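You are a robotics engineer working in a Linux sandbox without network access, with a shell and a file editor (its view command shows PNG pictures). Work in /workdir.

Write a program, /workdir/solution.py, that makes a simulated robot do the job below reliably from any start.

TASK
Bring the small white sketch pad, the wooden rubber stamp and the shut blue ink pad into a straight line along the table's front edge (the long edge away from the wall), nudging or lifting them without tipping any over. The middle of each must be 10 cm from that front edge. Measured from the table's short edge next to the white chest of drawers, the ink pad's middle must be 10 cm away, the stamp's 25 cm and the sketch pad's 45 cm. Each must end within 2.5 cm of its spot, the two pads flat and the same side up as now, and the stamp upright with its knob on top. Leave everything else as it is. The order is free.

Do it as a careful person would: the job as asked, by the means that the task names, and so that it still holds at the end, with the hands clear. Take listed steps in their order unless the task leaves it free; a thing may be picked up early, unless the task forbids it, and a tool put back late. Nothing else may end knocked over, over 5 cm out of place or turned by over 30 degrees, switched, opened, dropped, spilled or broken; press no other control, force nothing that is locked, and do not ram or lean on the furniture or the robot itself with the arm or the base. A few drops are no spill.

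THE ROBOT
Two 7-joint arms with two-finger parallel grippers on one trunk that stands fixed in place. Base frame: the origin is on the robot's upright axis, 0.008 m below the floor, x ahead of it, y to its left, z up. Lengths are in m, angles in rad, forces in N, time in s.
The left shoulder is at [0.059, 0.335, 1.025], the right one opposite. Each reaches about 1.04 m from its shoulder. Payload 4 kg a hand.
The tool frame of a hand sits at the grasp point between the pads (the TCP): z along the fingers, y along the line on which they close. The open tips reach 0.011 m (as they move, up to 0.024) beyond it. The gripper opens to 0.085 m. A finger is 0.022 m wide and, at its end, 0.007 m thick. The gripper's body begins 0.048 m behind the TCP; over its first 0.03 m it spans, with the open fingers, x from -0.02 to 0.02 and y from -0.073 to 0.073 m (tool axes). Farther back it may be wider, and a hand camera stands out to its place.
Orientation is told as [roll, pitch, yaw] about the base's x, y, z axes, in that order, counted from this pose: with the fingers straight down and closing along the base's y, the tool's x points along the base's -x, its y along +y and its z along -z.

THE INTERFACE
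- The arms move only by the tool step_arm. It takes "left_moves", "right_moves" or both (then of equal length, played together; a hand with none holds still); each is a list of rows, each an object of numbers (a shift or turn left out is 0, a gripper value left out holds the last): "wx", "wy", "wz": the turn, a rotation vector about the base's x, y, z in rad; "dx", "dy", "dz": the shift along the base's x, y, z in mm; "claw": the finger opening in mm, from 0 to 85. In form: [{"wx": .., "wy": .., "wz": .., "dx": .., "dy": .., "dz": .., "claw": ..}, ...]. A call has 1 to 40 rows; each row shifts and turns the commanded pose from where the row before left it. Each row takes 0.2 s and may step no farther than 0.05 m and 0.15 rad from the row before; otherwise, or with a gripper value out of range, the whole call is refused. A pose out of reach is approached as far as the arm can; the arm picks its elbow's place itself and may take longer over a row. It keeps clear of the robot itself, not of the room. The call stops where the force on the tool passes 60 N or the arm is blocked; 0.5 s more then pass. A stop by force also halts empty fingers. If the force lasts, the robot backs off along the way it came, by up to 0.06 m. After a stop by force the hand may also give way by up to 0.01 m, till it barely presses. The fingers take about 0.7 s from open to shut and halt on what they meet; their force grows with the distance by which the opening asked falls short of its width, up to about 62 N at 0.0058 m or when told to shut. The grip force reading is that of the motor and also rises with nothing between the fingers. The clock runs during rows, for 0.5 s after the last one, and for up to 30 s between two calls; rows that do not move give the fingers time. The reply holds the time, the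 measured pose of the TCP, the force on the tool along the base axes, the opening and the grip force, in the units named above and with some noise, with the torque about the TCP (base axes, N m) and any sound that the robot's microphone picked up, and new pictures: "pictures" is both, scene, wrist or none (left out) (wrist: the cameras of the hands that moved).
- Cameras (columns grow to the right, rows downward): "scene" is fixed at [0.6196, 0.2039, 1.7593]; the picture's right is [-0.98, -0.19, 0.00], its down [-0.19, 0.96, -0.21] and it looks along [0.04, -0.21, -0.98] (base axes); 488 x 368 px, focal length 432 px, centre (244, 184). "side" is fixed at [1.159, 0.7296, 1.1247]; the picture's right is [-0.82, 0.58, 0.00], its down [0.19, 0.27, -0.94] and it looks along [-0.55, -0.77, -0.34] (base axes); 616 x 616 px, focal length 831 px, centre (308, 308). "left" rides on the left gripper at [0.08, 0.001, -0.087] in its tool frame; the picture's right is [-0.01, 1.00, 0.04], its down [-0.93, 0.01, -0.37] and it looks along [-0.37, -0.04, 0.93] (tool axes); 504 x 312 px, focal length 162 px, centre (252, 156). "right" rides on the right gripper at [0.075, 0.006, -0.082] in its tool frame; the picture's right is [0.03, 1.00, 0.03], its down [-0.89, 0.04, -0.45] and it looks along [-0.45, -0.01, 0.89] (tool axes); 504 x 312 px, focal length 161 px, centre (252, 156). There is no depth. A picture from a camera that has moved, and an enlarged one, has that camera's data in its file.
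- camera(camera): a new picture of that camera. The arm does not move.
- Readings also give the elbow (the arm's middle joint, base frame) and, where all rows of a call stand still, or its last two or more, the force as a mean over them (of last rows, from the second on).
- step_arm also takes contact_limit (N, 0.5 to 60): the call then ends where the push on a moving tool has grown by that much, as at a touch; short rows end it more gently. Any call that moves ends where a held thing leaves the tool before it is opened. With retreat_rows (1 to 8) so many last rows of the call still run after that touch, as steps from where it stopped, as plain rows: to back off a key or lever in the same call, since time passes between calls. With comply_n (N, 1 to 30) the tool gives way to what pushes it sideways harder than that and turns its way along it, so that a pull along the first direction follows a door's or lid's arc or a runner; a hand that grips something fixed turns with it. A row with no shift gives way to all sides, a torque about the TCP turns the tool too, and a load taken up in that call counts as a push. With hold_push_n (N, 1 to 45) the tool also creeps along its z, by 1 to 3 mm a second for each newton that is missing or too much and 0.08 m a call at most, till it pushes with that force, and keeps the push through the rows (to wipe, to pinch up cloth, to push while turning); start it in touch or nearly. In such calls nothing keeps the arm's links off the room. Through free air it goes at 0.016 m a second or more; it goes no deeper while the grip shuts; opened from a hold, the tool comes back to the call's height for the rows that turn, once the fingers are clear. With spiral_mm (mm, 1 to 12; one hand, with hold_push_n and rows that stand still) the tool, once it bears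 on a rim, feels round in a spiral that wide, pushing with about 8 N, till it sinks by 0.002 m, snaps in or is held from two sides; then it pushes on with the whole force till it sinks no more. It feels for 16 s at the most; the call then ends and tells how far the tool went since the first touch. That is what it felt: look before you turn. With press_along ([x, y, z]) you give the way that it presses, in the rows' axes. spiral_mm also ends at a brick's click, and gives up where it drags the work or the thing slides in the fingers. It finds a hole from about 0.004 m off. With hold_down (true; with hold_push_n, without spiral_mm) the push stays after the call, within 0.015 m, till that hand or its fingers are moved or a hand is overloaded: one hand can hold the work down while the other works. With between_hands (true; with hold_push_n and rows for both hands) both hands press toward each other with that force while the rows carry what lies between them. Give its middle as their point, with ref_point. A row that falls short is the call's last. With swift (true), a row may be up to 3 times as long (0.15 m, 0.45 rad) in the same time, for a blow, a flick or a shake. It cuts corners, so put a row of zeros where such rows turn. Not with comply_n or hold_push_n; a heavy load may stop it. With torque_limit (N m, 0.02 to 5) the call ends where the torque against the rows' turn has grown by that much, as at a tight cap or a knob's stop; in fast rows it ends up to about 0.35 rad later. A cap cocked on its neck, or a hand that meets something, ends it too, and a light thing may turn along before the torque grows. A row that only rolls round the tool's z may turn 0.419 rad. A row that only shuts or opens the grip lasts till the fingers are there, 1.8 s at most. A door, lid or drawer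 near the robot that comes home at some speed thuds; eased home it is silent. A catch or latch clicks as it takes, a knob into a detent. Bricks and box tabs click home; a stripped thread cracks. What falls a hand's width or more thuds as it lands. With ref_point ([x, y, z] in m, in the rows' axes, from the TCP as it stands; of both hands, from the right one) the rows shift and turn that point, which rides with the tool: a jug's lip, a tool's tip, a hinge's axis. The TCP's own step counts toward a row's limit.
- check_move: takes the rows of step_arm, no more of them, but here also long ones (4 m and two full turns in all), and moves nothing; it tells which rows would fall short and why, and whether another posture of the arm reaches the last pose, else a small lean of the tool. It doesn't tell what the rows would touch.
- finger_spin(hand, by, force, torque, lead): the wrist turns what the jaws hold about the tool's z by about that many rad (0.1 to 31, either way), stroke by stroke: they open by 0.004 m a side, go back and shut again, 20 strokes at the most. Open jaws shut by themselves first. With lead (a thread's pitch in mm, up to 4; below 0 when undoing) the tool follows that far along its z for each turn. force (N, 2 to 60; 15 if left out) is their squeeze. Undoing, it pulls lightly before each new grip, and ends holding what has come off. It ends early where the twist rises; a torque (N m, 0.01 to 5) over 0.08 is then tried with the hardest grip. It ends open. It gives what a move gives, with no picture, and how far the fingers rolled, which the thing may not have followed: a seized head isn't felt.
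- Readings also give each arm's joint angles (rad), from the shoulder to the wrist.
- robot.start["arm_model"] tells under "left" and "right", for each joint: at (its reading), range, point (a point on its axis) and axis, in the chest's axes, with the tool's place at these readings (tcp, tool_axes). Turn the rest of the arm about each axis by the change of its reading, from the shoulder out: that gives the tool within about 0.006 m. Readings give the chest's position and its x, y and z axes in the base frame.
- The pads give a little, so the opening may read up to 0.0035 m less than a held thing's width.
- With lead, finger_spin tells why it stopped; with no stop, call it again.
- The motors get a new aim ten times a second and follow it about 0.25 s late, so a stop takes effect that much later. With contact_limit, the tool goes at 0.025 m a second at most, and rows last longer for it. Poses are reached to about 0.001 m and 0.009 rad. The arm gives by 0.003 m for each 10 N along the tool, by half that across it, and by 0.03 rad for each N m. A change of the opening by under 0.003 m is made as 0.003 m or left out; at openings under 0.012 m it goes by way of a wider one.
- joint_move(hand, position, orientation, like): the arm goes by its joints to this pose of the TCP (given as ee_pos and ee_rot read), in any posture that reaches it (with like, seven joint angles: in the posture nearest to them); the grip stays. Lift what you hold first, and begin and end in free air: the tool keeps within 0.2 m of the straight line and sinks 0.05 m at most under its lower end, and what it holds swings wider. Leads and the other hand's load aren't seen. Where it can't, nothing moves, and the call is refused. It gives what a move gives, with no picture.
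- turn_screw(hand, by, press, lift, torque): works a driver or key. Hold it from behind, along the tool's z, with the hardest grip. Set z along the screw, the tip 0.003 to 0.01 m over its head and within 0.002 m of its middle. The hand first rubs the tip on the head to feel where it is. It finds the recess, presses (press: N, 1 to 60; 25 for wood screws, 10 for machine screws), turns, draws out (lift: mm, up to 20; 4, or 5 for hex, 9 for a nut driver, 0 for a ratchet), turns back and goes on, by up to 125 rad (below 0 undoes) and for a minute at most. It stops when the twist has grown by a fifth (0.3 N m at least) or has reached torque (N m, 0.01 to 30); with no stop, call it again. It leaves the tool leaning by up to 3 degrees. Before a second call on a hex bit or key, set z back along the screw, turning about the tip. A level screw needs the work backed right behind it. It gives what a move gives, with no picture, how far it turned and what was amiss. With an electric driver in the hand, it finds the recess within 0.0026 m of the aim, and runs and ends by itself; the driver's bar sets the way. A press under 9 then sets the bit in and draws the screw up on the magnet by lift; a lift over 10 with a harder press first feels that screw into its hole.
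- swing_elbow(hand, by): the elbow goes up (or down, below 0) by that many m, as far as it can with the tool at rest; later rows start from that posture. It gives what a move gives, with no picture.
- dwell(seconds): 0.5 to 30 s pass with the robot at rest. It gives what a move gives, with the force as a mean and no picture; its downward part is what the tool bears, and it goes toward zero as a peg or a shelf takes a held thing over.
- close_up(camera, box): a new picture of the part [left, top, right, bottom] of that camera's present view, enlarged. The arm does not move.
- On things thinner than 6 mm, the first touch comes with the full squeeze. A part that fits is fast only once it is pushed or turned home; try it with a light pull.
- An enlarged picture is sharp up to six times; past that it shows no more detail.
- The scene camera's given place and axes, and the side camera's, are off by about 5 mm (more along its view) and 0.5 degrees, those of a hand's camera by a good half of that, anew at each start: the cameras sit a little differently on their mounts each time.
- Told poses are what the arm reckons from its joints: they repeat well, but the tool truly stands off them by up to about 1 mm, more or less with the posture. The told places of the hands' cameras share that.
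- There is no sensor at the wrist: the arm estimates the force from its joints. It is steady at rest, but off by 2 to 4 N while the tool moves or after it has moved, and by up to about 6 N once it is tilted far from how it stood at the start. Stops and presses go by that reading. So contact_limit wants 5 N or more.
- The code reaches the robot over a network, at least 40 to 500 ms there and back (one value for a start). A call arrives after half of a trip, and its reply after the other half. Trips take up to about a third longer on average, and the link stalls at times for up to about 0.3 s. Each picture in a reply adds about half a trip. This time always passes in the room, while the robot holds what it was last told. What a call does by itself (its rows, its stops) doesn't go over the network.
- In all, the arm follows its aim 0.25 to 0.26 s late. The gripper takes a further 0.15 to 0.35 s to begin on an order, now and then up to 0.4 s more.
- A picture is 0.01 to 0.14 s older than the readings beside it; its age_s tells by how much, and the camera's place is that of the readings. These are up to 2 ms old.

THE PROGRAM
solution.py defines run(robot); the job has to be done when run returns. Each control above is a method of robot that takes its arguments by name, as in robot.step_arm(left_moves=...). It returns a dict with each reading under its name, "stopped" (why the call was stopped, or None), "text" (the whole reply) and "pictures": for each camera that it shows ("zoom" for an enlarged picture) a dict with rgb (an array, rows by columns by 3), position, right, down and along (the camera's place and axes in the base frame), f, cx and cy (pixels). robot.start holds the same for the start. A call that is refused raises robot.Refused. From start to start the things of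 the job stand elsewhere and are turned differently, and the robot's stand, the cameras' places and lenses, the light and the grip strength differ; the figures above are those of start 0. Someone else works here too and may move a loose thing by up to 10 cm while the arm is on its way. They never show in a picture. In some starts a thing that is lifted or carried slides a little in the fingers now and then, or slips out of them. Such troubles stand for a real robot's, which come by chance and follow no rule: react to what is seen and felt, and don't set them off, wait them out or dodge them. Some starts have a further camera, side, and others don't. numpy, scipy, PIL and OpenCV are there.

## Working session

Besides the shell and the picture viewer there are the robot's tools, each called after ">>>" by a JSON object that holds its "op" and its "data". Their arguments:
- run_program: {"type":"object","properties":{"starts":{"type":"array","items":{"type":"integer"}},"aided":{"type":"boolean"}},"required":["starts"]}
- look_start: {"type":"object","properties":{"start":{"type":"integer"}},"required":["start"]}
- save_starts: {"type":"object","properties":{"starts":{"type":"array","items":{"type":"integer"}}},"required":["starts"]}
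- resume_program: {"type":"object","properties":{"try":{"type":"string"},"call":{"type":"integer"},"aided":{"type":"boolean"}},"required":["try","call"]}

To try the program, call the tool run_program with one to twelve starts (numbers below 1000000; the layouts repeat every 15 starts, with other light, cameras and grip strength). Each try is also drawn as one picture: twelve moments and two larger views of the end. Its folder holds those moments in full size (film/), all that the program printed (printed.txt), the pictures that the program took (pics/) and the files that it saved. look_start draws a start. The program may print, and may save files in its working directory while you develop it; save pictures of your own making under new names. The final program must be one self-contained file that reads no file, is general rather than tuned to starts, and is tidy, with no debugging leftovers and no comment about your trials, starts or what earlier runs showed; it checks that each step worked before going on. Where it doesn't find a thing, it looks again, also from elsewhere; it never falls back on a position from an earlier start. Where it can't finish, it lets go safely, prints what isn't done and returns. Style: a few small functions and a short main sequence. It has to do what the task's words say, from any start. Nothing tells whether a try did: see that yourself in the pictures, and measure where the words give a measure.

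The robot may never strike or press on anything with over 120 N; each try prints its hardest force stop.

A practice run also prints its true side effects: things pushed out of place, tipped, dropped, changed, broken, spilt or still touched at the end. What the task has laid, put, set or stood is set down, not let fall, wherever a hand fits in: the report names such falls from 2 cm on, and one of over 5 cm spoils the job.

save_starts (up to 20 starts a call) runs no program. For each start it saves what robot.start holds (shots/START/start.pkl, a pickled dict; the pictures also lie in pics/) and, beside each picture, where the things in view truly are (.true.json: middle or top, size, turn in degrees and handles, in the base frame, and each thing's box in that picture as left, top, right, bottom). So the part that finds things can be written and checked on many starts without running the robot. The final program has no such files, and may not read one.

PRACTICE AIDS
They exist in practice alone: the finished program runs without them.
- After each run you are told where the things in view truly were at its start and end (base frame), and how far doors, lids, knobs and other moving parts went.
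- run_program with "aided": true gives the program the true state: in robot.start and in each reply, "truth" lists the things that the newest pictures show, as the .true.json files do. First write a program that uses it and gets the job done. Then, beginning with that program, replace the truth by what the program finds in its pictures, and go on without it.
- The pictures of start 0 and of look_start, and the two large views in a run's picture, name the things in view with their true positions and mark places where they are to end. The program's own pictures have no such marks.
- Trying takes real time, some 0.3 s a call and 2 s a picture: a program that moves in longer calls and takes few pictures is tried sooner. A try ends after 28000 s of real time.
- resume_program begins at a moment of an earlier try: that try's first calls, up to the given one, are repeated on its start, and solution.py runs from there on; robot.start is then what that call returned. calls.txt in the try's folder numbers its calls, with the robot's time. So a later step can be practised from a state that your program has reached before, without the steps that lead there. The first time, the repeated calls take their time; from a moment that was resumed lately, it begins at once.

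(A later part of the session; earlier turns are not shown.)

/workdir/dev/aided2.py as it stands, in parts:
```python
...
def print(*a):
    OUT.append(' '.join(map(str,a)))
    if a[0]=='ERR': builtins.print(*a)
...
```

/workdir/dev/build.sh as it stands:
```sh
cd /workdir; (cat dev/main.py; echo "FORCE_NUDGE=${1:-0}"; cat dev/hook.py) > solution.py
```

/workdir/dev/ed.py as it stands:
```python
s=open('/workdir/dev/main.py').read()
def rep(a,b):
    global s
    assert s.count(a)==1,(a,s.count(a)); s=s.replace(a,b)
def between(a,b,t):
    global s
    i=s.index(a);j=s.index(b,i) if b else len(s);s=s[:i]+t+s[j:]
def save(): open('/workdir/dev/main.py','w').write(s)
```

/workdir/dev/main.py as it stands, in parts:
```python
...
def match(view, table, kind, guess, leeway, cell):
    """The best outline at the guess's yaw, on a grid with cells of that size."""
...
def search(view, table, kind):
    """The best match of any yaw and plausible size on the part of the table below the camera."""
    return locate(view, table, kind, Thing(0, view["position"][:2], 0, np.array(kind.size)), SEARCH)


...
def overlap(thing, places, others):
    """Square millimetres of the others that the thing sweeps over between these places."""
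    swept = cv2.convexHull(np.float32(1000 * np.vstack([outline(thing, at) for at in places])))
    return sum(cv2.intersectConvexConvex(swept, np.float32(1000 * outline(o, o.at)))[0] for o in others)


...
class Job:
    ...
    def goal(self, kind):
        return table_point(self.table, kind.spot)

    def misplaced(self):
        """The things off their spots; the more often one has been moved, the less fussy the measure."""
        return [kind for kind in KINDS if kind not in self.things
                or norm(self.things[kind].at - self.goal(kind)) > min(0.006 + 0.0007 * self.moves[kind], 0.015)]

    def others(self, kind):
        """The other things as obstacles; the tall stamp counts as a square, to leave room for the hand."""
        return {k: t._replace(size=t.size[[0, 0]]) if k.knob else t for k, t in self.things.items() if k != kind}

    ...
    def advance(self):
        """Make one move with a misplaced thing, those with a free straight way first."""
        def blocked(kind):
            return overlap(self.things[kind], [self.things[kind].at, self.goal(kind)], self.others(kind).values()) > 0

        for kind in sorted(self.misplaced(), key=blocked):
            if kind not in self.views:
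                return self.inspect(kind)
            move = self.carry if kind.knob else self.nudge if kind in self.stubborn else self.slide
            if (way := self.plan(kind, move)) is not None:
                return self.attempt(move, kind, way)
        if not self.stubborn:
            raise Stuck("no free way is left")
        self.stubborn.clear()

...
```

View /workdir/runs/018_start153/film.png

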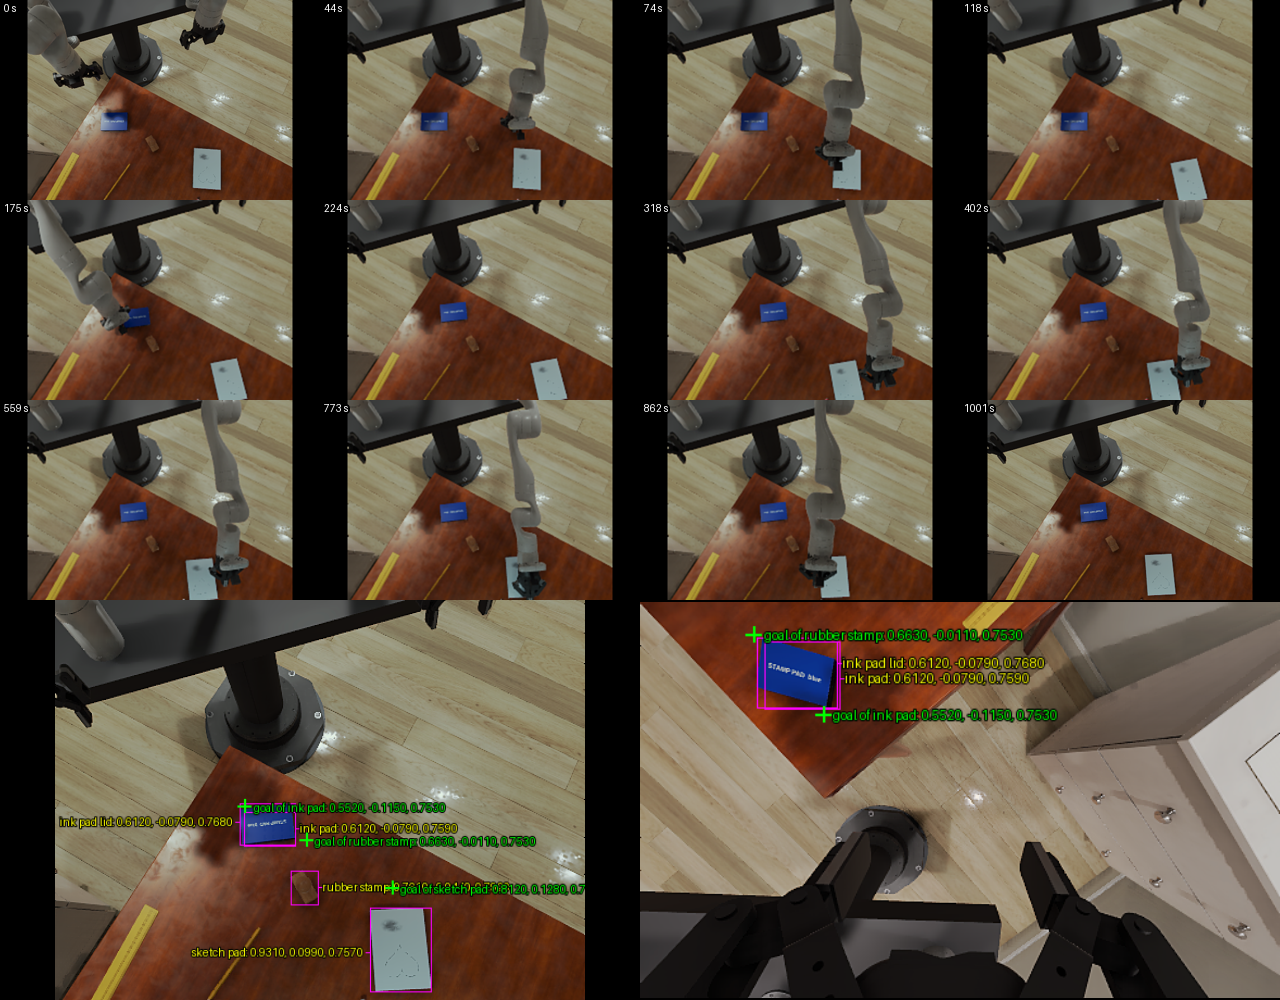

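```bash
cd /workdir && grep -v notice runs/018_start153/out.txt | grep -A5 -E "NUDGE sketch pad \[-0.0[56]" | cut -c1-210 | head -40; echo; sed -n '/FAKE set-up/,$p' runs/018_start150/out.txt | grep -v notice | cut -c1-190 | head -42
```

```text
NUDGE sketch pad [-0.058  0.016]
   t=752.3 l [139 -34 -35] tip [1.038  0.0739 0.8521] lean 1.20 F [0.8, -0.7, -1.8] w 0.0 
   t=756.2 l [  0   0 -78] tip [1.038  0.074  0.7742] lean 1.20 F [-0.5, -1.5, -0.7] w 0.0 
   t=759.2 l [  0   0 -20] tip [1.0375 0.0734 0.7616] lean 1.20 F [-2.9, 0.7, 1.1] w 0.0 stopped in row 10 (left hand): the force on the tool changed by as much as was asked; the 
   t=761.1 l [ 0  0 91] tip [1.0377 0.0742 0.8529] lean 1.20 F [2.1, -0.8, -0.5] w 0.0 
   t=763.5 l [-139   34   35] tip [0.8823 0.1123 0.8804] lean 0.50 F [0.9, -1.2, 0.4] w 0.0853 
--
NUDGE sketch pad [-0.06   0.004]
   t=769.1 l [144 -16 -35] tip [1.0421 0.0933 0.8522] lean 1.20 F [-0.3, -0.5, -1.5] w 0.0 
   t=773.1 l [  0   0 -78] tip [1.0421 0.0927 0.7741] lean 1.20 F [-0.4, -1.7, -2.4] w 0.0 
   t=775.8 l [  0   0 -20] tip [1.0419 0.0933 0.7617] lean 1.20 F [-1.6, -1.1, -0.7] w 0.0 stopped in row 10 (left hand): the force on the tool changed by as much as was asked; the 
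   t=777.4 l [ 0  0 91] tip [1.0417 0.093  0.8528] lean 1.20 F [0.8, -0.9, -1.4] w 0.0 
   t=779.8 l [-144   15   35] tip [0.8824 0.1119 0.8814] lean 0.50 F [-0.5, -0.2, 0.2] w 0.0853 
--
NUDGE sketch pad [-0.054  0.027]
   t=785.4 l [134 -53 -36] tip [1.0322 0.0544 0.852 ] lean 1.20 F [0.1, -1.5, -2.7] w 0.0 
   t=789.4 l [  0   0 -77] tip [1.0323 0.0545 0.7752] lean 1.20 F [-0.1, -2.3, -1.7] w 0.0 
   t=792.3 l [  0   0 -21] tip [1.0323 0.0545 0.7617] lean 1.20 F [-0.9, -2.0, -2.0] w 0.0 stopped in row 11 (left hand): the force on the tool changed by as much as was asked; the 
   t=794.0 l [ 0  0 91] tip [1.032  0.0546 0.8527] lean 1.20 F [-0.6, -2.5, -1.7] w 0.0 
   t=796.3 l [-134   53   36] tip [0.8826 0.1117 0.8818] lean 0.50 F [-1.3, -1.5, 0.3] w 0.0853 
--
NUDGE sketch pad [-0.053  0.027]
   t=822.7 l [133 -54 -36] tip [1.0237 0.0277 0.8524] lean 1.20 F [-1.1, -2.0, -3.9] w 0.0 
   t=826.7 l [  0   0 -78] tip [1.0242 0.0276 0.7738] lean 1.20 F [-0.9, -1.7, -0.9] w 0.0 
   t=829.4 l [  0   0 -19] tip [1.0246 0.0274 0.7617] lean 1.20 F [-0.4, -1.9, 2.9] w 0.0 
   t=830.8 l [-70  36   0] tip [1.0192 0.0299 0.7618] lean 1.20 F [0.0, -1.6, -2.5] w 0.0 stopped in row 3 (left hand): the force on the tool changed by as much as was asked; the c
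   t=831.7 l [ 7 -4  0] tip [1.026  0.0264 0.7618] lean 1.20 F [-1.5, -0.9, -0.4] w 0.0 
--
NUDGE sketch pad [-0.053  0.027]
   t=843.1 l [132 -56 -37] tip [1.0239 0.0278 0.8533] lean 1.20 F [-1.4, -0.6, -2.1] w 0.0 
   t=847.1 l [  0   0 -79] tip [1.0243 0.028  0.775 ] lean 1.20 F [0.1, -0.2, -0.6] w 0.0 
   t=850.1 l [  0   0 -20] tip [1.0239 0.0277 0.7615] lean 1.20 F [0.1, -0.1, -0.7] w 0.0 stopped in row 11 (left hand): the force on the tool changed by as much as was asked; the 
   t=852.6 l [ 0  0 91] tip [1.0238 0.0277 0.8521] lean 1.20 F [0.9, 0.2, 0.0] w 0.0 
   t=854.9 l [-133   56   36] tip [0.8751 0.0898 0.8804] lean 0.50 F [1.6, -1.1, -0.6] w 0.0853 

FAKE set-up done
   t=195.3 r [-221 -274  118] tip [ 0.4355 -0.3351  1.0289] lean 0.30 F [1.5, 1.7, -0.8] w 0.0852 
   t=199.2 l [ 455 -131 -123] tip [0.8958 0.2033 0.9055] lean 0.50 F [-0.9, 0.4, 0.3] w 0.0848 
   search sketch pad sc 0.79 at [1.028 0.23 ] yaw 11 size [152. 109.]
   t=202.2 l [ 6 43  0] tip [0.9007 0.2461 0.905 ] lean 0.50 F [-1.0, -0.2, 0.2] w 0.0848 
   search sketch pad sc 0.78 at [1.028 0.23 ] yaw 11 size [152. 107.]
SLIDE sketch pad [-0.215 -0.073]
   t=207.7 l [117 -15 -37] tip [1.0287 0.23   0.8709] lean 0.92 F [-1.4, 1.0, 0.5] w 0.0 
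   track sketch pad sc 0.41 at [1.028 0.23 ] yaw 11 size [152. 107.]
   t=212.1 l [  0   0 -83] tip [1.0289 0.23   0.7879] lean 0.92 F [-1.6, -0.7, -0.2] w 0.0 
   t=214.5 l [  0   0 -20] tip [1.0295 0.2303 0.7804] lean 0.92 F [-1.0, -0.2, 0.7] w 0.0 stopped in row 9 (left hand): the force on the tool changed by as much as was asked; the c
   t=216.0 l [ 0  0 -5] tip [1.0304 0.2307 0.7802] lean 0.93 F [-2.2, -0.2, 4.2] w 0.0 
   track sketch pad sc 0.45 at [1.028 0.231] yaw 11 size [152. 107.]
   t=218.0 l [-22  -8   0] tip [1.0082 0.2229 0.7804] lean 0.93 F [-0.1, 0.3, 3.9] w 0.0 
   track sketch pad sc 0.50 at [1.029 0.231] yaw 11 size [152. 107.]
   t=220.2 l [ 0  0 91] tip [1.0062 0.2227 0.8658] lean 0.92 F [-1.5, 0.1, -1.1] w 0.0 
   t=222.0 l [-94  24  43] tip [0.9019 0.2472 0.9055] lean 0.50 F [-0.8, -0.3, 0.2] w 0.0848 
   search sketch pad sc 0.77 at [1.028 0.229] yaw 11 size [152. 107.]
NUDGE sketch pad [-0.    -0.045]
   t=227.7 l [118  63 -37] tip [1.0304 0.3101 0.8712] lean 0.92 F [-1.8, -0.7, 0.2] w 0.0 
   t=231.8 l [  0   0 -78] tip [1.0309 0.3098 0.7936] lean 0.92 F [-0.4, -1.7, -0.6] w 0.0 
   t=234.7 l [  0   0 -20] tip [1.031  0.3097 0.772 ] lean 0.92 F [-0.9, -0.2, -0.7] w 0.0 
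   t=238.0 l [  0 -63   0] tip [1.0309 0.2456 0.7733] lean 0.92 F [-2.0, 1.3, 1.3] w 0.0 
   t=239.7 l [0 8 0] tip [1.0308 0.254  0.7728] lean 0.92 F [-1.7, -0.5, -0.6] w 0.0 
   t=241.5 l [ 0  0 98] tip [1.031  0.2539 0.8705] lean 0.92 F [-1.6, 0.5, -0.7] w 0.0 
   t=244.2 l [-124  -46   38] tip [0.8964 0.2081 0.906 ] lean 0.50 F [-0.5, 0.3, 0.2] w 0.0848 
   search sketch pad sc 0.79 at [1.035 0.178] yaw 9 size [152. 107.]
   t=251.4 l [-456  127  122] tip [0.4349 0.3348 1.028 ] lean 0.30 F [-0.4, 0.6, -0.1] w 0.0848 
   t=253.9 r [ 166  123 -118] tip [ 0.6023 -0.213   0.9112] lean 0.30 F [0.6, 0.3, -1.4] w 0.0852 
   search ink pad sc 0.66 at [ 0.617 -0.133] yaw 78 size [122.  75.]
   t=256.4 r [-38  65   0] tip [ 0.5638 -0.1485  0.9113] lean 0.30 F [0.5, 1.3, -1.2] w 0.0852 
   search ink pad sc 0.63 at [ 0.618 -0.132] yaw 78 size [122.  75.]
SLIDE ink pad [-0.044  0.033]
   t=261.7 r [ 54  16 -40] tip [ 0.6183 -0.1324  0.8706] lean 0.30 F [0.5, 0.9, -0.2] w 0.0 
   track ink pad sc 0.58 at [ 0.618 -0.132] yaw 78 size [122.  75.]
   t=265.9 r [  0   0 -75] tip [ 0.6184 -0.1319  0.7954] lean 0.30 F [0.5, 0.4, -0.3] w 0.0 
   t=268.1 r [  0   0 -20] tip [ 0.6181 -0.1316  0.7871] lean 0.30 F [-0.6, 0.8, -0.2] w 0.0 stopped in row 8 (right hand): the force on the tool changed by as much as was asked; the 
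   t=269.7 r [ 0  0 -5] tip [ 0.6192 -0.1315  0.7869] lean 0.30 F [-1.4, 0.9, 6.6] w 0.0 
   track ink pad sc 0.39 at [ 0.618 -0.132] yaw 77 size [122.  75.]
   t=271.6 r [-13  10   0] tip [ 0.6074 -0.1223  0.7871] lean 0.31 F [0.8, 0.4, 6.0] w 0.0 
   track ink pad sc 0.40 at [ 0.607 -0.123] yaw 78 size [122.  75.]
   t=273.5 r [-13  10   0] tip [ 0.5937 -0.1119  0.7871] lean 0.31 F [2.2, -1.0, 6.6] w 0.0 
```

```bash
cd /workdir && cat > /tmp/first.py <<'E'
import re,glob,json,numpy as np
T={}
for s in range(15):
    d={}
    for f in glob.glob(f'shots/{s}/pics/*.true.json')+glob.glob(f'shots/{s}/*.true.json'):
        j=json.load(open(f))
        for t in (j if isinstance(j,list) else j.get('things',[])):
            if 'middle' in t: d[t['name']]=np.array(t['middle'][:2])
    T[s]=d
for d in sorted(glob.glob('runs/009_*')+glob.glob('runs/01[345]_*')):
    s=int(d.split('start')[1]);L=open(d+'/out.txt').read().split('\n');last={};out={}
    for l in L:
        m=re.match(r'\s+search (.*) sc (\S+) at \[(.*?)\]',l)
        if m:last[m[1]]=np.array(m[3].split(),float)
        m=re.match(r'(SLIDE|NUDGE|CARRY) (.*) \[',l)
        if m and m[2] not in out: out[m[2]]=int(1000*np.linalg.norm(last[m[2]]-T[s%15][m[2]])) if m[2] in T[s%15] else None
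    print(d,out)
E
python /tmp/first.py
```

```text
runs/009_start31 {'sketch pad': None, 'ink pad': None, 'rubber stamp': None}
runs/009_start32 {'sketch pad': None, 'ink pad': None, 'rubber stamp': None}
runs/009_start33 {'sketch pad': None, 'ink pad': None, 'rubber stamp': None}
runs/009_start35 {'sketch pad': None, 'ink pad': None, 'rubber stamp': None}
runs/009_start36 {'sketch pad': None, 'ink pad': None, 'rubber stamp': None}
runs/009_start37 {'sketch pad': None, 'ink pad': None, 'rubber stamp': None}
runs/009_start38 {'sketch pad': None, 'ink pad': None, 'rubber stamp': None}
runs/009_start39 {'sketch pad': None, 'ink pad': None, 'rubber stamp': None}
runs/009_start40 {'sketch pad': None, 'ink pad': None, 'rubber stamp': None}
runs/009_start41 {'sketch pad': None, 'ink pad': None, 'rubber stamp': None}
runs/009_start43 {'sketch pad': None, 'ink pad': None, 'rubber stamp': None}
runs/009_start44 {'sketch pad': None, 'ink pad': None, 'rubber stamp': None}Traceback (most recent call last):
  File "/tmp/first.py", line 11, in <module>
    s=int(d.split('start')[1]);L=open(d+'/out.txt').read().split('\n');last={};out={}
                                 ~~~~^^^^^^^^^^^^^^
FileNotFoundError: [Errno 2] No such file or directory: 'runs/013_start32/out.txt'
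```

```bash
cd /workdir && cat dev/data.py | head -30; ls shots | head -3; ls shots/*0 | head; f=$(find shots -name '*.true.json' | head -1); echo $f; head -c 600 $f
```

```text
import pickle,glob,json,numpy as np
def runs(pat='runs/00[34]_*'):
    for d in sorted(glob.glob(pat)): yield d,int(d.split('start')[1]),pickle.load(open(d+'/log.pkl','rb'))
import os
if os.path.exists('dev/strips.json'): STRIP={int(k):v for k,v in json.load(open('dev/strips.json')).items()}
else: STRIP={}
if len(STRIP)<15:
    for f in glob.glob('shots/*/pics/*.true.json'):
        for t in json.load(open(f))['things']:
            if t['name']=='table front strip': STRIP[int(f.split('/')[1])%15]=t
    json.dump(STRIP,open('dev/strips.json','w'))
def frame(s):
    t=STRIP[s%15]; a=np.radians(t['yaw']+180); u=np.array([np.cos(a),np.sin(a)]); v=np.array([u[1],-u[0]])
    return np.array(t['top'][:2])-u*t['size'][0]/2*(1+0.0355)-v*t['size'][1]/2,a,t['top'][2],np.array([u,v])
def shot(s):
    T={}
    for f in glob.glob(f'shots/{s}/pics/*.true.json'):
        for t in json.load(open(f))['things']: T[t['name']]=t
    return pickle.load(open(f'shots/{s}/start.pkl','rb')),T
GOAL={0:[(0.571,-0.099),(0.675,0.013),(0.813,0.162)],1:[(0.513,-0.068),(0.615,0.042),(0.751,0.188)],2:[(0.496,-0.071),(0.607,0.032),(0.756,0.171)],
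3:[(0.552,-0.115),(0.663,-0.011),(0.812,0.128)],4:[(0.481,-0.055),(0.582,0.055),(0.718,0.202)],5:[(0.494,-0.048),(0.597,0.064),(0.735,0.213)],
6:[(0.530,0.0),(0.624,0.120),(0.751,0.280)],7:[(0.558,-0.086),(0.655,0.029),(0.783,0.182)],8:[(0.507,-0.123),(0.622,-0.027),(0.776,0.101)],
9:[(0.545,-0.048),(0.638,0.071),(0.761,0.228)],10:[(0.481,-0.061),(0.581,0.047),(0.715,0.191)],11:[(0.529,-0.096),(0.635,0.013),(0.777,0.159)],
12:[(0.549,-0.112),(0.654,-0.004),(0.794,0.140)],14:[(0.532,-0.104),(0.645,-0.009),(0.797,0.117)]}
_frame=frame
def frame(s):
    if s%15 not in GOAL: return _frame(s)
    g=np.array(GOAL[s%15]);d=g[2]-g[0];k=np.linalg.norm(d)/0.35;u=d/np.linalg.norm(d);v=np.array([u[1],-u[0]])
    return g[0]-0.1*k*(u+v),np.arctan2(u[1],u[0]),STRIP[s%15]['top'][2],np.array([u,v])
0
1
10
shots/0:
pics
start.pkl

shots/10:
pics
start.pkl
shots/3/pics/000_side.true.json
{"time_s": 0.0, "things": [{"name": "sketch pad", "centre": [0.919, 0.134, 0.757], "size": [0.107, 0.15, 0.009], "yaw": -112.0, "tilt": 0, "foot_top_z": [0.753, 0.762], "box": [79, 368, 170, 409]}, {"name": "rubber stamp", "centre": [0.761, -0.044, 0.792], "size": [0.063, 0.032, 0.079], "yaw": -167.0, "tilt": 0, "foot_top_z": [0.753, 0.832], "handles": [[0.761, -0.044, 0.815]], "box": [243, 335, 281, 382]}, {"name": "ink pad", "centre": [0.626, -0.167, 0.759], "size": [0.109, 0.074, 0.013], "yaw": -107.0, "tilt": 0, "foot_top_z": [0.753, 0.766], "box": [325, 368, 394, 384]}, {"name": "ink pad 
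```

```bash
cd /workdir && sed -i "s/'middle'/'centre'/g; s/01\[345\]/01[45]/" /tmp/first.py && python /tmp/first.py
```

```text
runs/009_start31 {'sketch pad': 4, 'ink pad': 3, 'rubber stamp': 3}
runs/009_start32 {'sketch pad': 2, 'ink pad': 4, 'rubber stamp': 3}
runs/009_start33 {'sketch pad': 3, 'ink pad': 4, 'rubber stamp': 3}
runs/009_start35 {'sketch pad': 3, 'ink pad': 2, 'rubber stamp': 3}
runs/009_start36 {'sketch pad': 3, 'ink pad': 1, 'rubber stamp': 3}
runs/009_start37 {'sketch pad': 2, 'ink pad': 2, 'rubber stamp': 3}
runs/009_start38 {'sketch pad': 3, 'ink pad': 1, 'rubber stamp': 2}
runs/009_start39 {'sketch pad': 2, 'ink pad': 3, 'rubber stamp': 1}
runs/009_start40 {'sketch pad': 2, 'ink pad': 1, 'rubber stamp': 2}
runs/009_start41 {'sketch pad': 2, 'ink pad': 3, 'rubber stamp': 3}
runs/009_start43 {'sketch pad': 1, 'ink pad': 2, 'rubber stamp': 2}
runs/009_start44 {'sketch pad': 0, 'ink pad': 2, 'rubber stamp': 2}
runs/014_start100 {'sketch pad': 2, 'ink pad': 4, 'rubber stamp': 2}
runs/014_start104 {'sketch pad': 3, 'ink pad': 2, 'rubber stamp': 3}
runs/014_start119 {'sketch pad': 2, 'ink pad': 4, 'rubber stamp': 5}
runs/014_start60 {'sketch pad': 5, 'ink pad': 7, 'rubber stamp': 6}
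runs/014_start90 {'sketch pad': 1, 'ink pad': 2, 'rubber stamp': 2}
runs/014_start93 {'sketch pad': 3, 'ink pad': 7, 'rubber stamp': 6}
runs/014_start94 {'sketch pad': 2, 'ink pad': 4, 'rubber stamp': 2}
runs/014_start97 {'sketch pad': 3, 'ink pad': 5, 'rubber stamp': 3}
runs/015_start120 {'sketch pad': 3, 'ink pad': 4, 'rubber stamp': 5}
runs/015_start121 {'sketch pad': 3, 'ink pad': 3, 'rubber stamp': 3}
runs/015_start122 {'sketch pad': 0, 'ink pad': 3, 'rubber stamp': 1}
runs/015_start123 {'sketch pad': 3, 'ink pad': 4, 'rubber stamp': 5}
runs/015_start124 {'sketch pad': 3, 'ink pad': 2, 'rubber stamp': 3}
runs/015_start125 {'sketch pad': 4, 'ink pad': 4, 'rubber stamp': 3}
runs/015_start126 {'sketch pad': 5, 'ink pad': 3, 'rubber stamp': 4}
runs/015_start128 {'sketch pad': 2, 'ink pad': 2, 'rubber stamp': 2}
runs/015_start129 {'sketch pad': 0, 'ink pad': 4, 'rubber stamp': 3}
runs/015_start131 {'sketch pad': 2, 'ink pad': 3, 'rubber stamp': 3}
runs/015_start134 {'sketch pad': 2, 'ink pad': 3, 'rubber stamp': 4}
runs/015_start97 {'sketch pad': 2, 'ink pad': 5, 'rubber stamp': 6}
```

```bash
cd /workdir && cat > /tmp/lean.py <<'E'
import re,glob,numpy as np
rows=[]
for f in sorted(glob.glob('runs/009_*/out.txt')+glob.glob('runs/01*_*/out.txt')):
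    L=[l for l in open(f).read().split('\n') if 'notice' not in l]
    z=float(re.search(r'z=np.float64\((.*?)\)',' '.join(L[-3:]))[1])
    for i,l in enumerate(L):
        if l.startswith('NUDGE'):
            seg=[]
            for m in L[i+1:]:
                if not m.startswith('   t='):break
                seg.append(m)
            P=[(np.array(re.search(r'tip \[(.*?)\]',m)[1].split(),float),float(re.search(r'lean (\S+)',m)[1]),'stopped' in m) for m in seg]
            p=min(P,key=lambda p:p[0][2])
            if p[1]>0.93: rows.append((p[1],f[5:18],l[6:],round(1000*(p[0][2]-z),1),any(q[2] for q in P),round(np.hypot(p[0][0]-0.059,p[0][1]-0.335),3),round(z,3)))
for r in sorted(rows):print(*r)
E
python /tmp/lean.py
```

```text
0.94 012_start89/o sketch pad [-0.024 -0.055] 1.2 False 0.959 0.741
0.94 012_start89/o sketch pad [-0.025 -0.037] 2.4 False 0.953 0.741
0.95 012_start81/o sketch pad [-0.06   0.003] 1.1 False 0.98 0.765
0.95 012_start84/o sketch pad [-0.06   0.004] 1.1 False 0.982 0.753
0.96 012_start78/o sketch pad [-0.025 -0.055] 1.8 False 0.983 0.753
0.99 014_start93/o sketch pad [-0.059  0.011] 1.3 False 0.987 0.753
0.99 018_start150/ sketch pad [-0.001 -0.03 ] 2.3 False 0.986 0.771
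1.0 011_start60/o sketch pad [-0.057  0.019] 1.6 False 0.99 0.771
1.0 012_start78/o sketch pad [-0.053  0.028] 1.5 False 0.99 0.753
1.0 012_start82/o sketch pad [-0.06  -0.005] 1.8 False 0.987 0.751
1.04 014_start90/o sketch pad [-0.06   0.007] 2.1 False 0.997 0.771
1.06 014_start60/o sketch pad [-0.06   0.007] 2.3 False 0.999 0.771
1.11 015_start134/ sketch pad [-0.058  0.015] 2.0 False 0.933 0.74
1.12 014_start104/ sketch pad [-0.058  0.015] 1.3 False 0.934 0.741
1.14 017_start149/ sketch pad [-0.054  0.025] 2.2 False 0.937 0.741
1.19 014_start119/ sketch pad [-0.058  0.014] 7.8 False 0.94 0.741
1.19 015_start134/ sketch pad [-0.054  0.025] 7.8 True 1.011 0.74
1.19 015_start134/ sketch pad [-0.058  0.014] 8.1 True 1.011 0.74
1.19 017_start149/ sketch pad [-0.058  0.014] 8.4 True 1.012 0.741
1.19 017_start149/ sketch pad [-0.058  0.014] 8.6 False 1.013 0.741
1.2 014_start104/ sketch pad [-0.054  0.025] 8.6 True 1.011 0.741
1.2 018_start153/ sketch pad [-0.053  0.027] 9.0 True 1.013 0.753
1.2 018_start153/ sketch pad [-0.053  0.027] 9.2 True 1.013 0.753
1.2 018_start153/ sketch pad [-0.054  0.027] 9.2 True 1.013 0.753
1.2 018_start153/ sketch pad [-0.058  0.016] 9.1 True 1.013 0.753
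1.2 018_start153/ sketch pad [-0.06   0.004] 9.2 True 1.012 0.753
```

```bash
cd /workdir && for r in 015_start134 014_start119 014_start104; do echo == $r; grep -v notice runs/$r/out.txt | sed -n '/^NUDGE sketch/,$p' | cut -c1-135 | head -31; done; sed -n 303,318p dev/main.py
```

```text
== 015_start134
NUDGE sketch pad [-0.058  0.014]
   t=76.9 l [133 -38 -36] tip [1.0467 0.12   0.8396] lean 1.20 F [3.1, -0.6, 1.7] w 0.0 
   t=80.9 l [  0   0 -78] tip [1.0474 0.1204 0.7616] lean 1.20 F [2.4, -2.1, 1.7] w 0.0 
   t=83.7 l [  0   0 -20] tip [1.0468 0.1198 0.7478] lean 1.19 F [1.9, -1.2, 1.2] w 0.0 stopped in row 10 (left hand): the force on the
   t=85.5 l [ 0  0 92] tip [1.0468 0.1204 0.8405] lean 1.20 F [2.0, -0.8, 2.1] w 0.0 
   t=87.8 l [-133   37   35] tip [0.8975 0.1601 0.8676] lean 0.50 F [1.5, -0.4, 0.7] w 0.0853 
   search sketch pad sc 0.77 at [0.949 0.144] yaw -25 size [147. 104.]
NUDGE sketch pad [-0.054  0.025]
   t=93.8 l [129 -55 -35] tip [1.0425 0.1016 0.839 ] lean 1.20 F [1.1, -0.2, 2.0] w 0.0 
   t=97.8 l [  0   0 -77] tip [1.0428 0.1015 0.7627] lean 1.20 F [1.2, -1.2, 2.1] w 0.0 
   t=100.9 l [  0   0 -21] tip [1.0428 0.1014 0.7475] lean 1.19 F [1.6, -1.1, 2.6] w 0.0 stopped in row 11 (left hand): the force on th
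   t=103.3 l [ 0  0 92] tip [1.0427 0.1014 0.8391] lean 1.20 F [1.5, -0.9, 2.1] w 0.0 
   t=106.4 l [-129   56   36] tip [0.8976 0.1613 0.8689] lean 0.50 F [0.8, -0.5, 1.2] w 0.0853 
   search sketch pad sc 0.76 at [0.95  0.144] yaw -25 size [147. 104.]
NUDGE sketch pad [-0.035 -0.048]
   t=111.7 l [ 91  47 -31] tip [0.9972 0.2074 0.8398] lean 0.80 F [0.7, 0.3, 2.4] w 0.0 
   t=115.6 l [  0   0 -78] tip [0.9969 0.2077 0.7615] lean 0.80 F [1.9, -0.4, 1.6] w 0.0 
   t=118.3 l [  0   0 -20] tip [0.9971 0.2077 0.7417] lean 0.80 F [1.2, -0.5, 1.8] w 0.0 
   t=122.2 l [-46 -63   0] tip [0.9507 0.145  0.7415] lean 0.80 F [1.4, 0.4, 2.2] w 0.0 
   t=123.1 l [5 6 0] tip [0.9558 0.1515 0.7419] lean 0.80 F [0.7, -0.5, 1.7] w 0.0 
   t=124.8 l [ 0  0 98] tip [0.9552 0.1517 0.8388] lean 0.80 F [1.6, -0.3, 0.5] w 0.0 
   t=126.6 l [-62 -43  31] tip [0.8855 0.1096 0.8685] lean 0.50 F [1.3, 0.1, 0.6] w 0.085 
   search sketch pad sc 0.73 at [0.923 0.092] yaw -26 size [147. 104.]
NUDGE sketch pad [-0.058  0.015]
   t=132.4 l [125 -40 -34] tip [1.0247 0.0657 0.8394] lean 1.11 F [1.3, -1.1, 1.3] w 0.0 
   t=136.3 l [  0   0 -78] tip [1.0252 0.0654 0.7614] lean 1.11 F [1.5, -0.1, 1.4] w 0.0 
   t=139.1 l [  0   0 -20] tip [1.0254 0.0651 0.742 ] lean 1.11 F [1.7, -0.6, 1.2] w 0.0 
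   t=142.9 l [-76  20   0] tip [0.9506 0.0853 0.7439] lean 1.12 F [3.2, -2.0, 5.2] w 0.0 
   t=144.6 l [ 8 -2  0] tip [0.957  0.0823 0.7417] lean 1.11 F [1.4, -1.4, 1.1] w 0.0 
   t=146.3 l [ 0  0 98] tip [0.9573 0.0826 0.8385] lean 1.11 F [0.2, -1.5, 0.9] w 0.0 
   t=149.6 l [-127   41   44] tip [0.8114 0.129  0.8769] lean 0.30 F [0.3, 0.0, 1.0] w 0.0853 
== 014_start119
NUDGE sketch pad [-0.058  0.014]
   t=58.2 l [133 -32 -36] tip [1.047  0.1221 0.84  ] lean 1.20 F [2.3, 0.7, -0.5] w 0.0 
   t=62.2 l [  0   0 -77] tip [1.0474 0.1218 0.7641] lean 1.20 F [1.5, 0.9, 2.2] w 0.0 
   t=65.1 l [  0   0 -22] tip [1.048  0.1217 0.7485] lean 1.19 F [2.9, 2.7, 6.1] w 0.0 
   t=69.0 l [-76  19   0] tip [0.972  0.1401 0.7484] lean 1.19 F [2.2, 1.8, 5.2] w 0.0 
   t=69.8 l [ 8 -2  0] tip [0.9784 0.1381 0.7483] lean 1.19 F [-0.7, 1.1, 7.1] w 0.0 
   t=71.5 l [ 0  0 92] tip [0.9781 0.1397 0.8333] lean 1.20 F [3.5, 1.2, 0.6] w 0.0 
   t=74.3 l [-126   29   51] tip [0.8308 0.1732 0.8771] lean 0.31 F [1.1, 1.2, 0.4] w 0.0853 
   search sketch pad sc 0.75 at [0.877 0.163] yaw -24 size [147. 106.]
NUDGE sketch pad [-0.035 -0.049]
   t=79.6 l [ 83  56 -36] tip [0.9196 0.2278 0.8411] lean 0.50 F [0.2, 1.4, 1.3] w 0.0 
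   t=83.6 l [  0   0 -79] tip [0.919  0.2273 0.7619] lean 0.50 F [0.9, -0.5, 1.9] w 0.0 
   t=86.2 l [  0   0 -19] tip [0.9192 0.2272 0.7436] lean 0.50 F [0.4, 1.4, -0.4] w 0.0 
   t=90.1 l [-45 -64   0] tip [0.874  0.1632 0.7435] lean 0.50 F [0.3, 2.1, 1.5] w 0.0 
   t=91.7 l [5 7 0] tip [0.8791 0.17   0.7439] lean 0.50 F [1.5, 1.3, 1.2] w 0.0 
   t=93.4 l [ 0  0 97] tip [0.8789 0.1697 0.8403] lean 0.50 F [-0.4, 1.1, 1.1] w 0.0 
   t=95.8 l [-87 -41  37] tip [0.7875 0.13   0.8768] lean 0.30 F [0.8, -0.1, 0.7] w 0.0853 
   search sketch pad sc 0.76 at [0.85 0.11] yaw -23 size [147. 104.]
NUDGE sketch pad [-0.043  0.011]
   t=101.3 l [148 -42 -37] tip [0.9446 0.0855 0.841 ] lean 0.69 F [-0.4, 1.0, 0.8] w 0.0 
   t=105.2 l [  0   0 -78] tip [0.9448 0.0852 0.7621] lean 0.68 F [1.1, 1.2, 1.3] w 0.0 
   t=107.9 l [  0   0 -20] tip [0.9447 0.0855 0.7424] lean 0.68 F [0.8, -0.2, 1.7] w 0.0 
   t=111.2 l [-61  16   0] tip [0.8833 0.1015 0.7429] lean 0.68 F [2.4, -0.3, 1.9] w 0.0 
   t=112.1 l [ 8 -2  0] tip [0.891  0.0989 0.7421] lean 0.68 F [0.6, 2.2, 0.8] w 0.0 
   t=113.7 l [ 0  0 98] tip [0.8912 0.099  0.8407] lean 0.68 F [0.4, 0.2, -0.5] w 0.0 
   t=115.6 l [-131   37   37] tip [0.7512 0.1386 0.8777] lean 0.31 F [-0.7, 1.7, 0.4] w 0.0848 
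   search sketch pad sc 0.76 at [0.805 0.119] yaw -20 size [147. 104.]
   t=122.2 l [-315  198  151] tip [0.4368 0.3352 1.0278] lean 0.30 F [1.3, 1.6, 0.0] w 0.0848 
   t=124.6 r [ 135  127 -151] tip [ 0.5684 -0.2079  0.8767] lean 0.30 F [-0.7, 1.2, -0.5] w 0.0853 
   search ink pad sc 0.63 at [ 0.624 -0.189] yaw 70 size [115.  70.]
NUDGE ink pad [-0.051  0.031]
== 014_start104
NUDGE sketch pad [-0.054  0.025]
   t=55.7 l [132 -49 -39] tip [1.043  0.1012 0.8401] lean 1.20 F [0.0, 2.1, 0.5] w 0.0 
   t=59.4 l [  0   0 -78] tip [1.0431 0.1009 0.7641] lean 1.20 F [-2.2, 2.1, 0.1] w 0.0 
   t=62.3 l [  0   0 -21] tip [1.0427 0.1007 0.7492] lean 1.20 F [0.3, 0.9, 1.0] w 0.0 stopped in row 11 (left hand): the force on the 
   t=63.9 l [ 0  0 91] tip [1.0423 0.1014 0.8407] lean 1.20 F [0.1, 1.4, 0.0] w 0.0 
   t=66.0 l [-132   47   40] tip [0.8952 0.1528 0.8725] lean 0.50 F [0.5, 1.0, 0.8] w 0.0847 
   search sketch pad sc 0.76 at [0.951 0.144] yaw -25 size [149. 106.]
NUDGE sketch pad [-0.035 -0.048]
   t=71.2 l [ 95  56 -34] tip [0.9978 0.2082 0.8413] lean 0.81 F [-1.3, 2.9, 1.0] w 0.0 
   t=75.0 l [  0   0 -79] tip [0.9979 0.2083 0.7629] lean 0.81 F [-1.2, 1.4, 2.1] w 0.0 
   t=77.8 l [  0   0 -20] tip [0.998  0.2081 0.7432] lean 0.81 F [0.0, 0.7, 0.3] w 0.0 
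   t=81.5 l [-46 -63   0] tip [0.9513 0.1448 0.7429] lean 0.81 F [-1.0, 2.6, 0.2] w 0.0 
   t=82.3 l [5 6 0] tip [0.9559 0.1517 0.7424] lean 0.81 F [-0.5, -1.3, 0.0] w 0.0 
   t=83.8 l [ 0  0 98] tip [0.9555 0.1522 0.8395] lean 0.81 F [-0.8, 1.5, 0.1] w 0.0 
   t=85.4 l [-66 -51  35] tip [0.8823 0.1022 0.8744] lean 0.50 F [-0.3, 0.4, 1.7] w 0.0853 
   search sketch pad sc 0.75 at [0.923 0.093] yaw -26 size [149. 106.]
NUDGE sketch pad [-0.058  0.015]
   t=92.0 l [129 -33 -40] tip [1.0262 0.0654 0.8399] lean 1.13 F [-0.6, 0.7, -1.0] w 0.0 
   t=96.6 l [  0   0 -77] tip [1.0254 0.0653 0.7634] lean 1.13 F [-0.5, 2.0, 0.6] w 0.0 
   t=99.3 l [  0   0 -21] tip [1.0259 0.0648 0.7433] lean 1.13 F [0.7, 0.3, -0.1] w 0.0 
   t=103.1 l [-76  20   0] tip [0.9516 0.0842 0.7452] lean 1.13 F [2.8, 0.2, 2.7] w 0.0 
   t=104.0 l [ 8 -2  0] tip [0.9582 0.0823 0.7419] lean 1.12 F [0.4, 1.0, 1.0] w 0.0 
   t=105.7 l [ 0  0 99] tip [0.9586 0.083  0.8411] lean 1.12 F [0.0, 1.4, 0.6] w 0.0 
   t=108.2 l [-131   32   47] tip [0.8087 0.1196 0.8824] lean 0.30 F [0.0, -0.2, -0.2] w 0.0853 
   search sketch pad sc 0.75 at [0.874 0.105] yaw -26 size [149. 106.]
NUDGE sketch pad [-0.066  0.015]
   t=113.8 l [153 -35 -43] tip [0.9729 0.0814 0.8402] lean 0.80 F [-0.8, 1.0, -0.1] w 0.0 
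   t=117.6 l [  0   0 -78] tip [0.9732 0.0816 0.763 ] lean 0.80 F [0.0, 0.8, 2.1] w 0.0 
   t=120.3 l [  0   0 -20] tip [0.9729 0.0819 0.7418] lean 0.80 F [-1.3, -0.3, -0.8] w 0.0 
   t=124.5 l [-84  19   0] tip [0.8881 0.1017 0.7422] lean 0.80 F [1.0, 1.4, 0.5] w 0.0 
   t=125.2 l [ 8 -2  0] tip [0.8963 0.0999 0.7425] lean 0.80 F [-1.7, 2.0, 1.1] w 0.0 
        return np.arctan2(point[1] - self.shoulder[1], point[0] - self.shoulder[0])

    def pose(self, point, part, way=(0, 0), least_lean=0.3, most_lean=1.2, swing=0.0):
        """The pose that brings a part of the hand to a point, leaning just enough to go on that way from there."""
        away, bearing = point - self.shoulder, self.bearing(point)
        farther = max(norm(away[:2] + way) - norm(away[:2]), 0)
        for lean in np.linspace(least_lean, most_lean, 46):
            axes = Rotation.from_euler("xyz", [np.pi, -lean, bearing + swing]).as_matrix()
            wrist = away + axes @ (self.wrist - part)
            short = norm(wrist[:2]) - np.sqrt(self.span ** 2 - wrist[2] ** 2)
            if short + farther < 0:
                break
        return Pose(point - axes @ part - max(short, 0) * np.r_[level(bearing), 0], axes, short < 0.008)

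    def go(self, pose, claw=85):
        """Move through free air and take a picture; True if the hand got there."""
```

```bash
cd /workdir/dev && cp main.py main_v3.py && python - <<'E'
from ed import *
rep("most_lean=1.2","most_lean=1.1")
rep('''        """Make one move with a misplaced thing, those with a free straight way first."""
        def blocked(kind):
            return overlap(self.things[kind], [self.things[kind].at, self.goal(kind)], self.others(kind).values()) > 0

        for kind in sorted(self.misplaced(), key=blocked):
''','''        """Make one move with a misplaced thing; one that is hemmed in, or has had many moves, waits its turn."""
        def rank(kind):
            thing = self.things[kind]
            return self.moves[kind] // 8, overlap(thing, [thing.at, self.goal(kind)], self.others(kind).values()) > 0

        for kind in sorted(self.misplaced(), key=rank):
''')
save()
E
cd .. && awk 'length>120' dev/main.py; sh dev/build.sh 1; grep -n "^FORCE" solution.py
```

```text
615:FORCE_NUDGE=1
```

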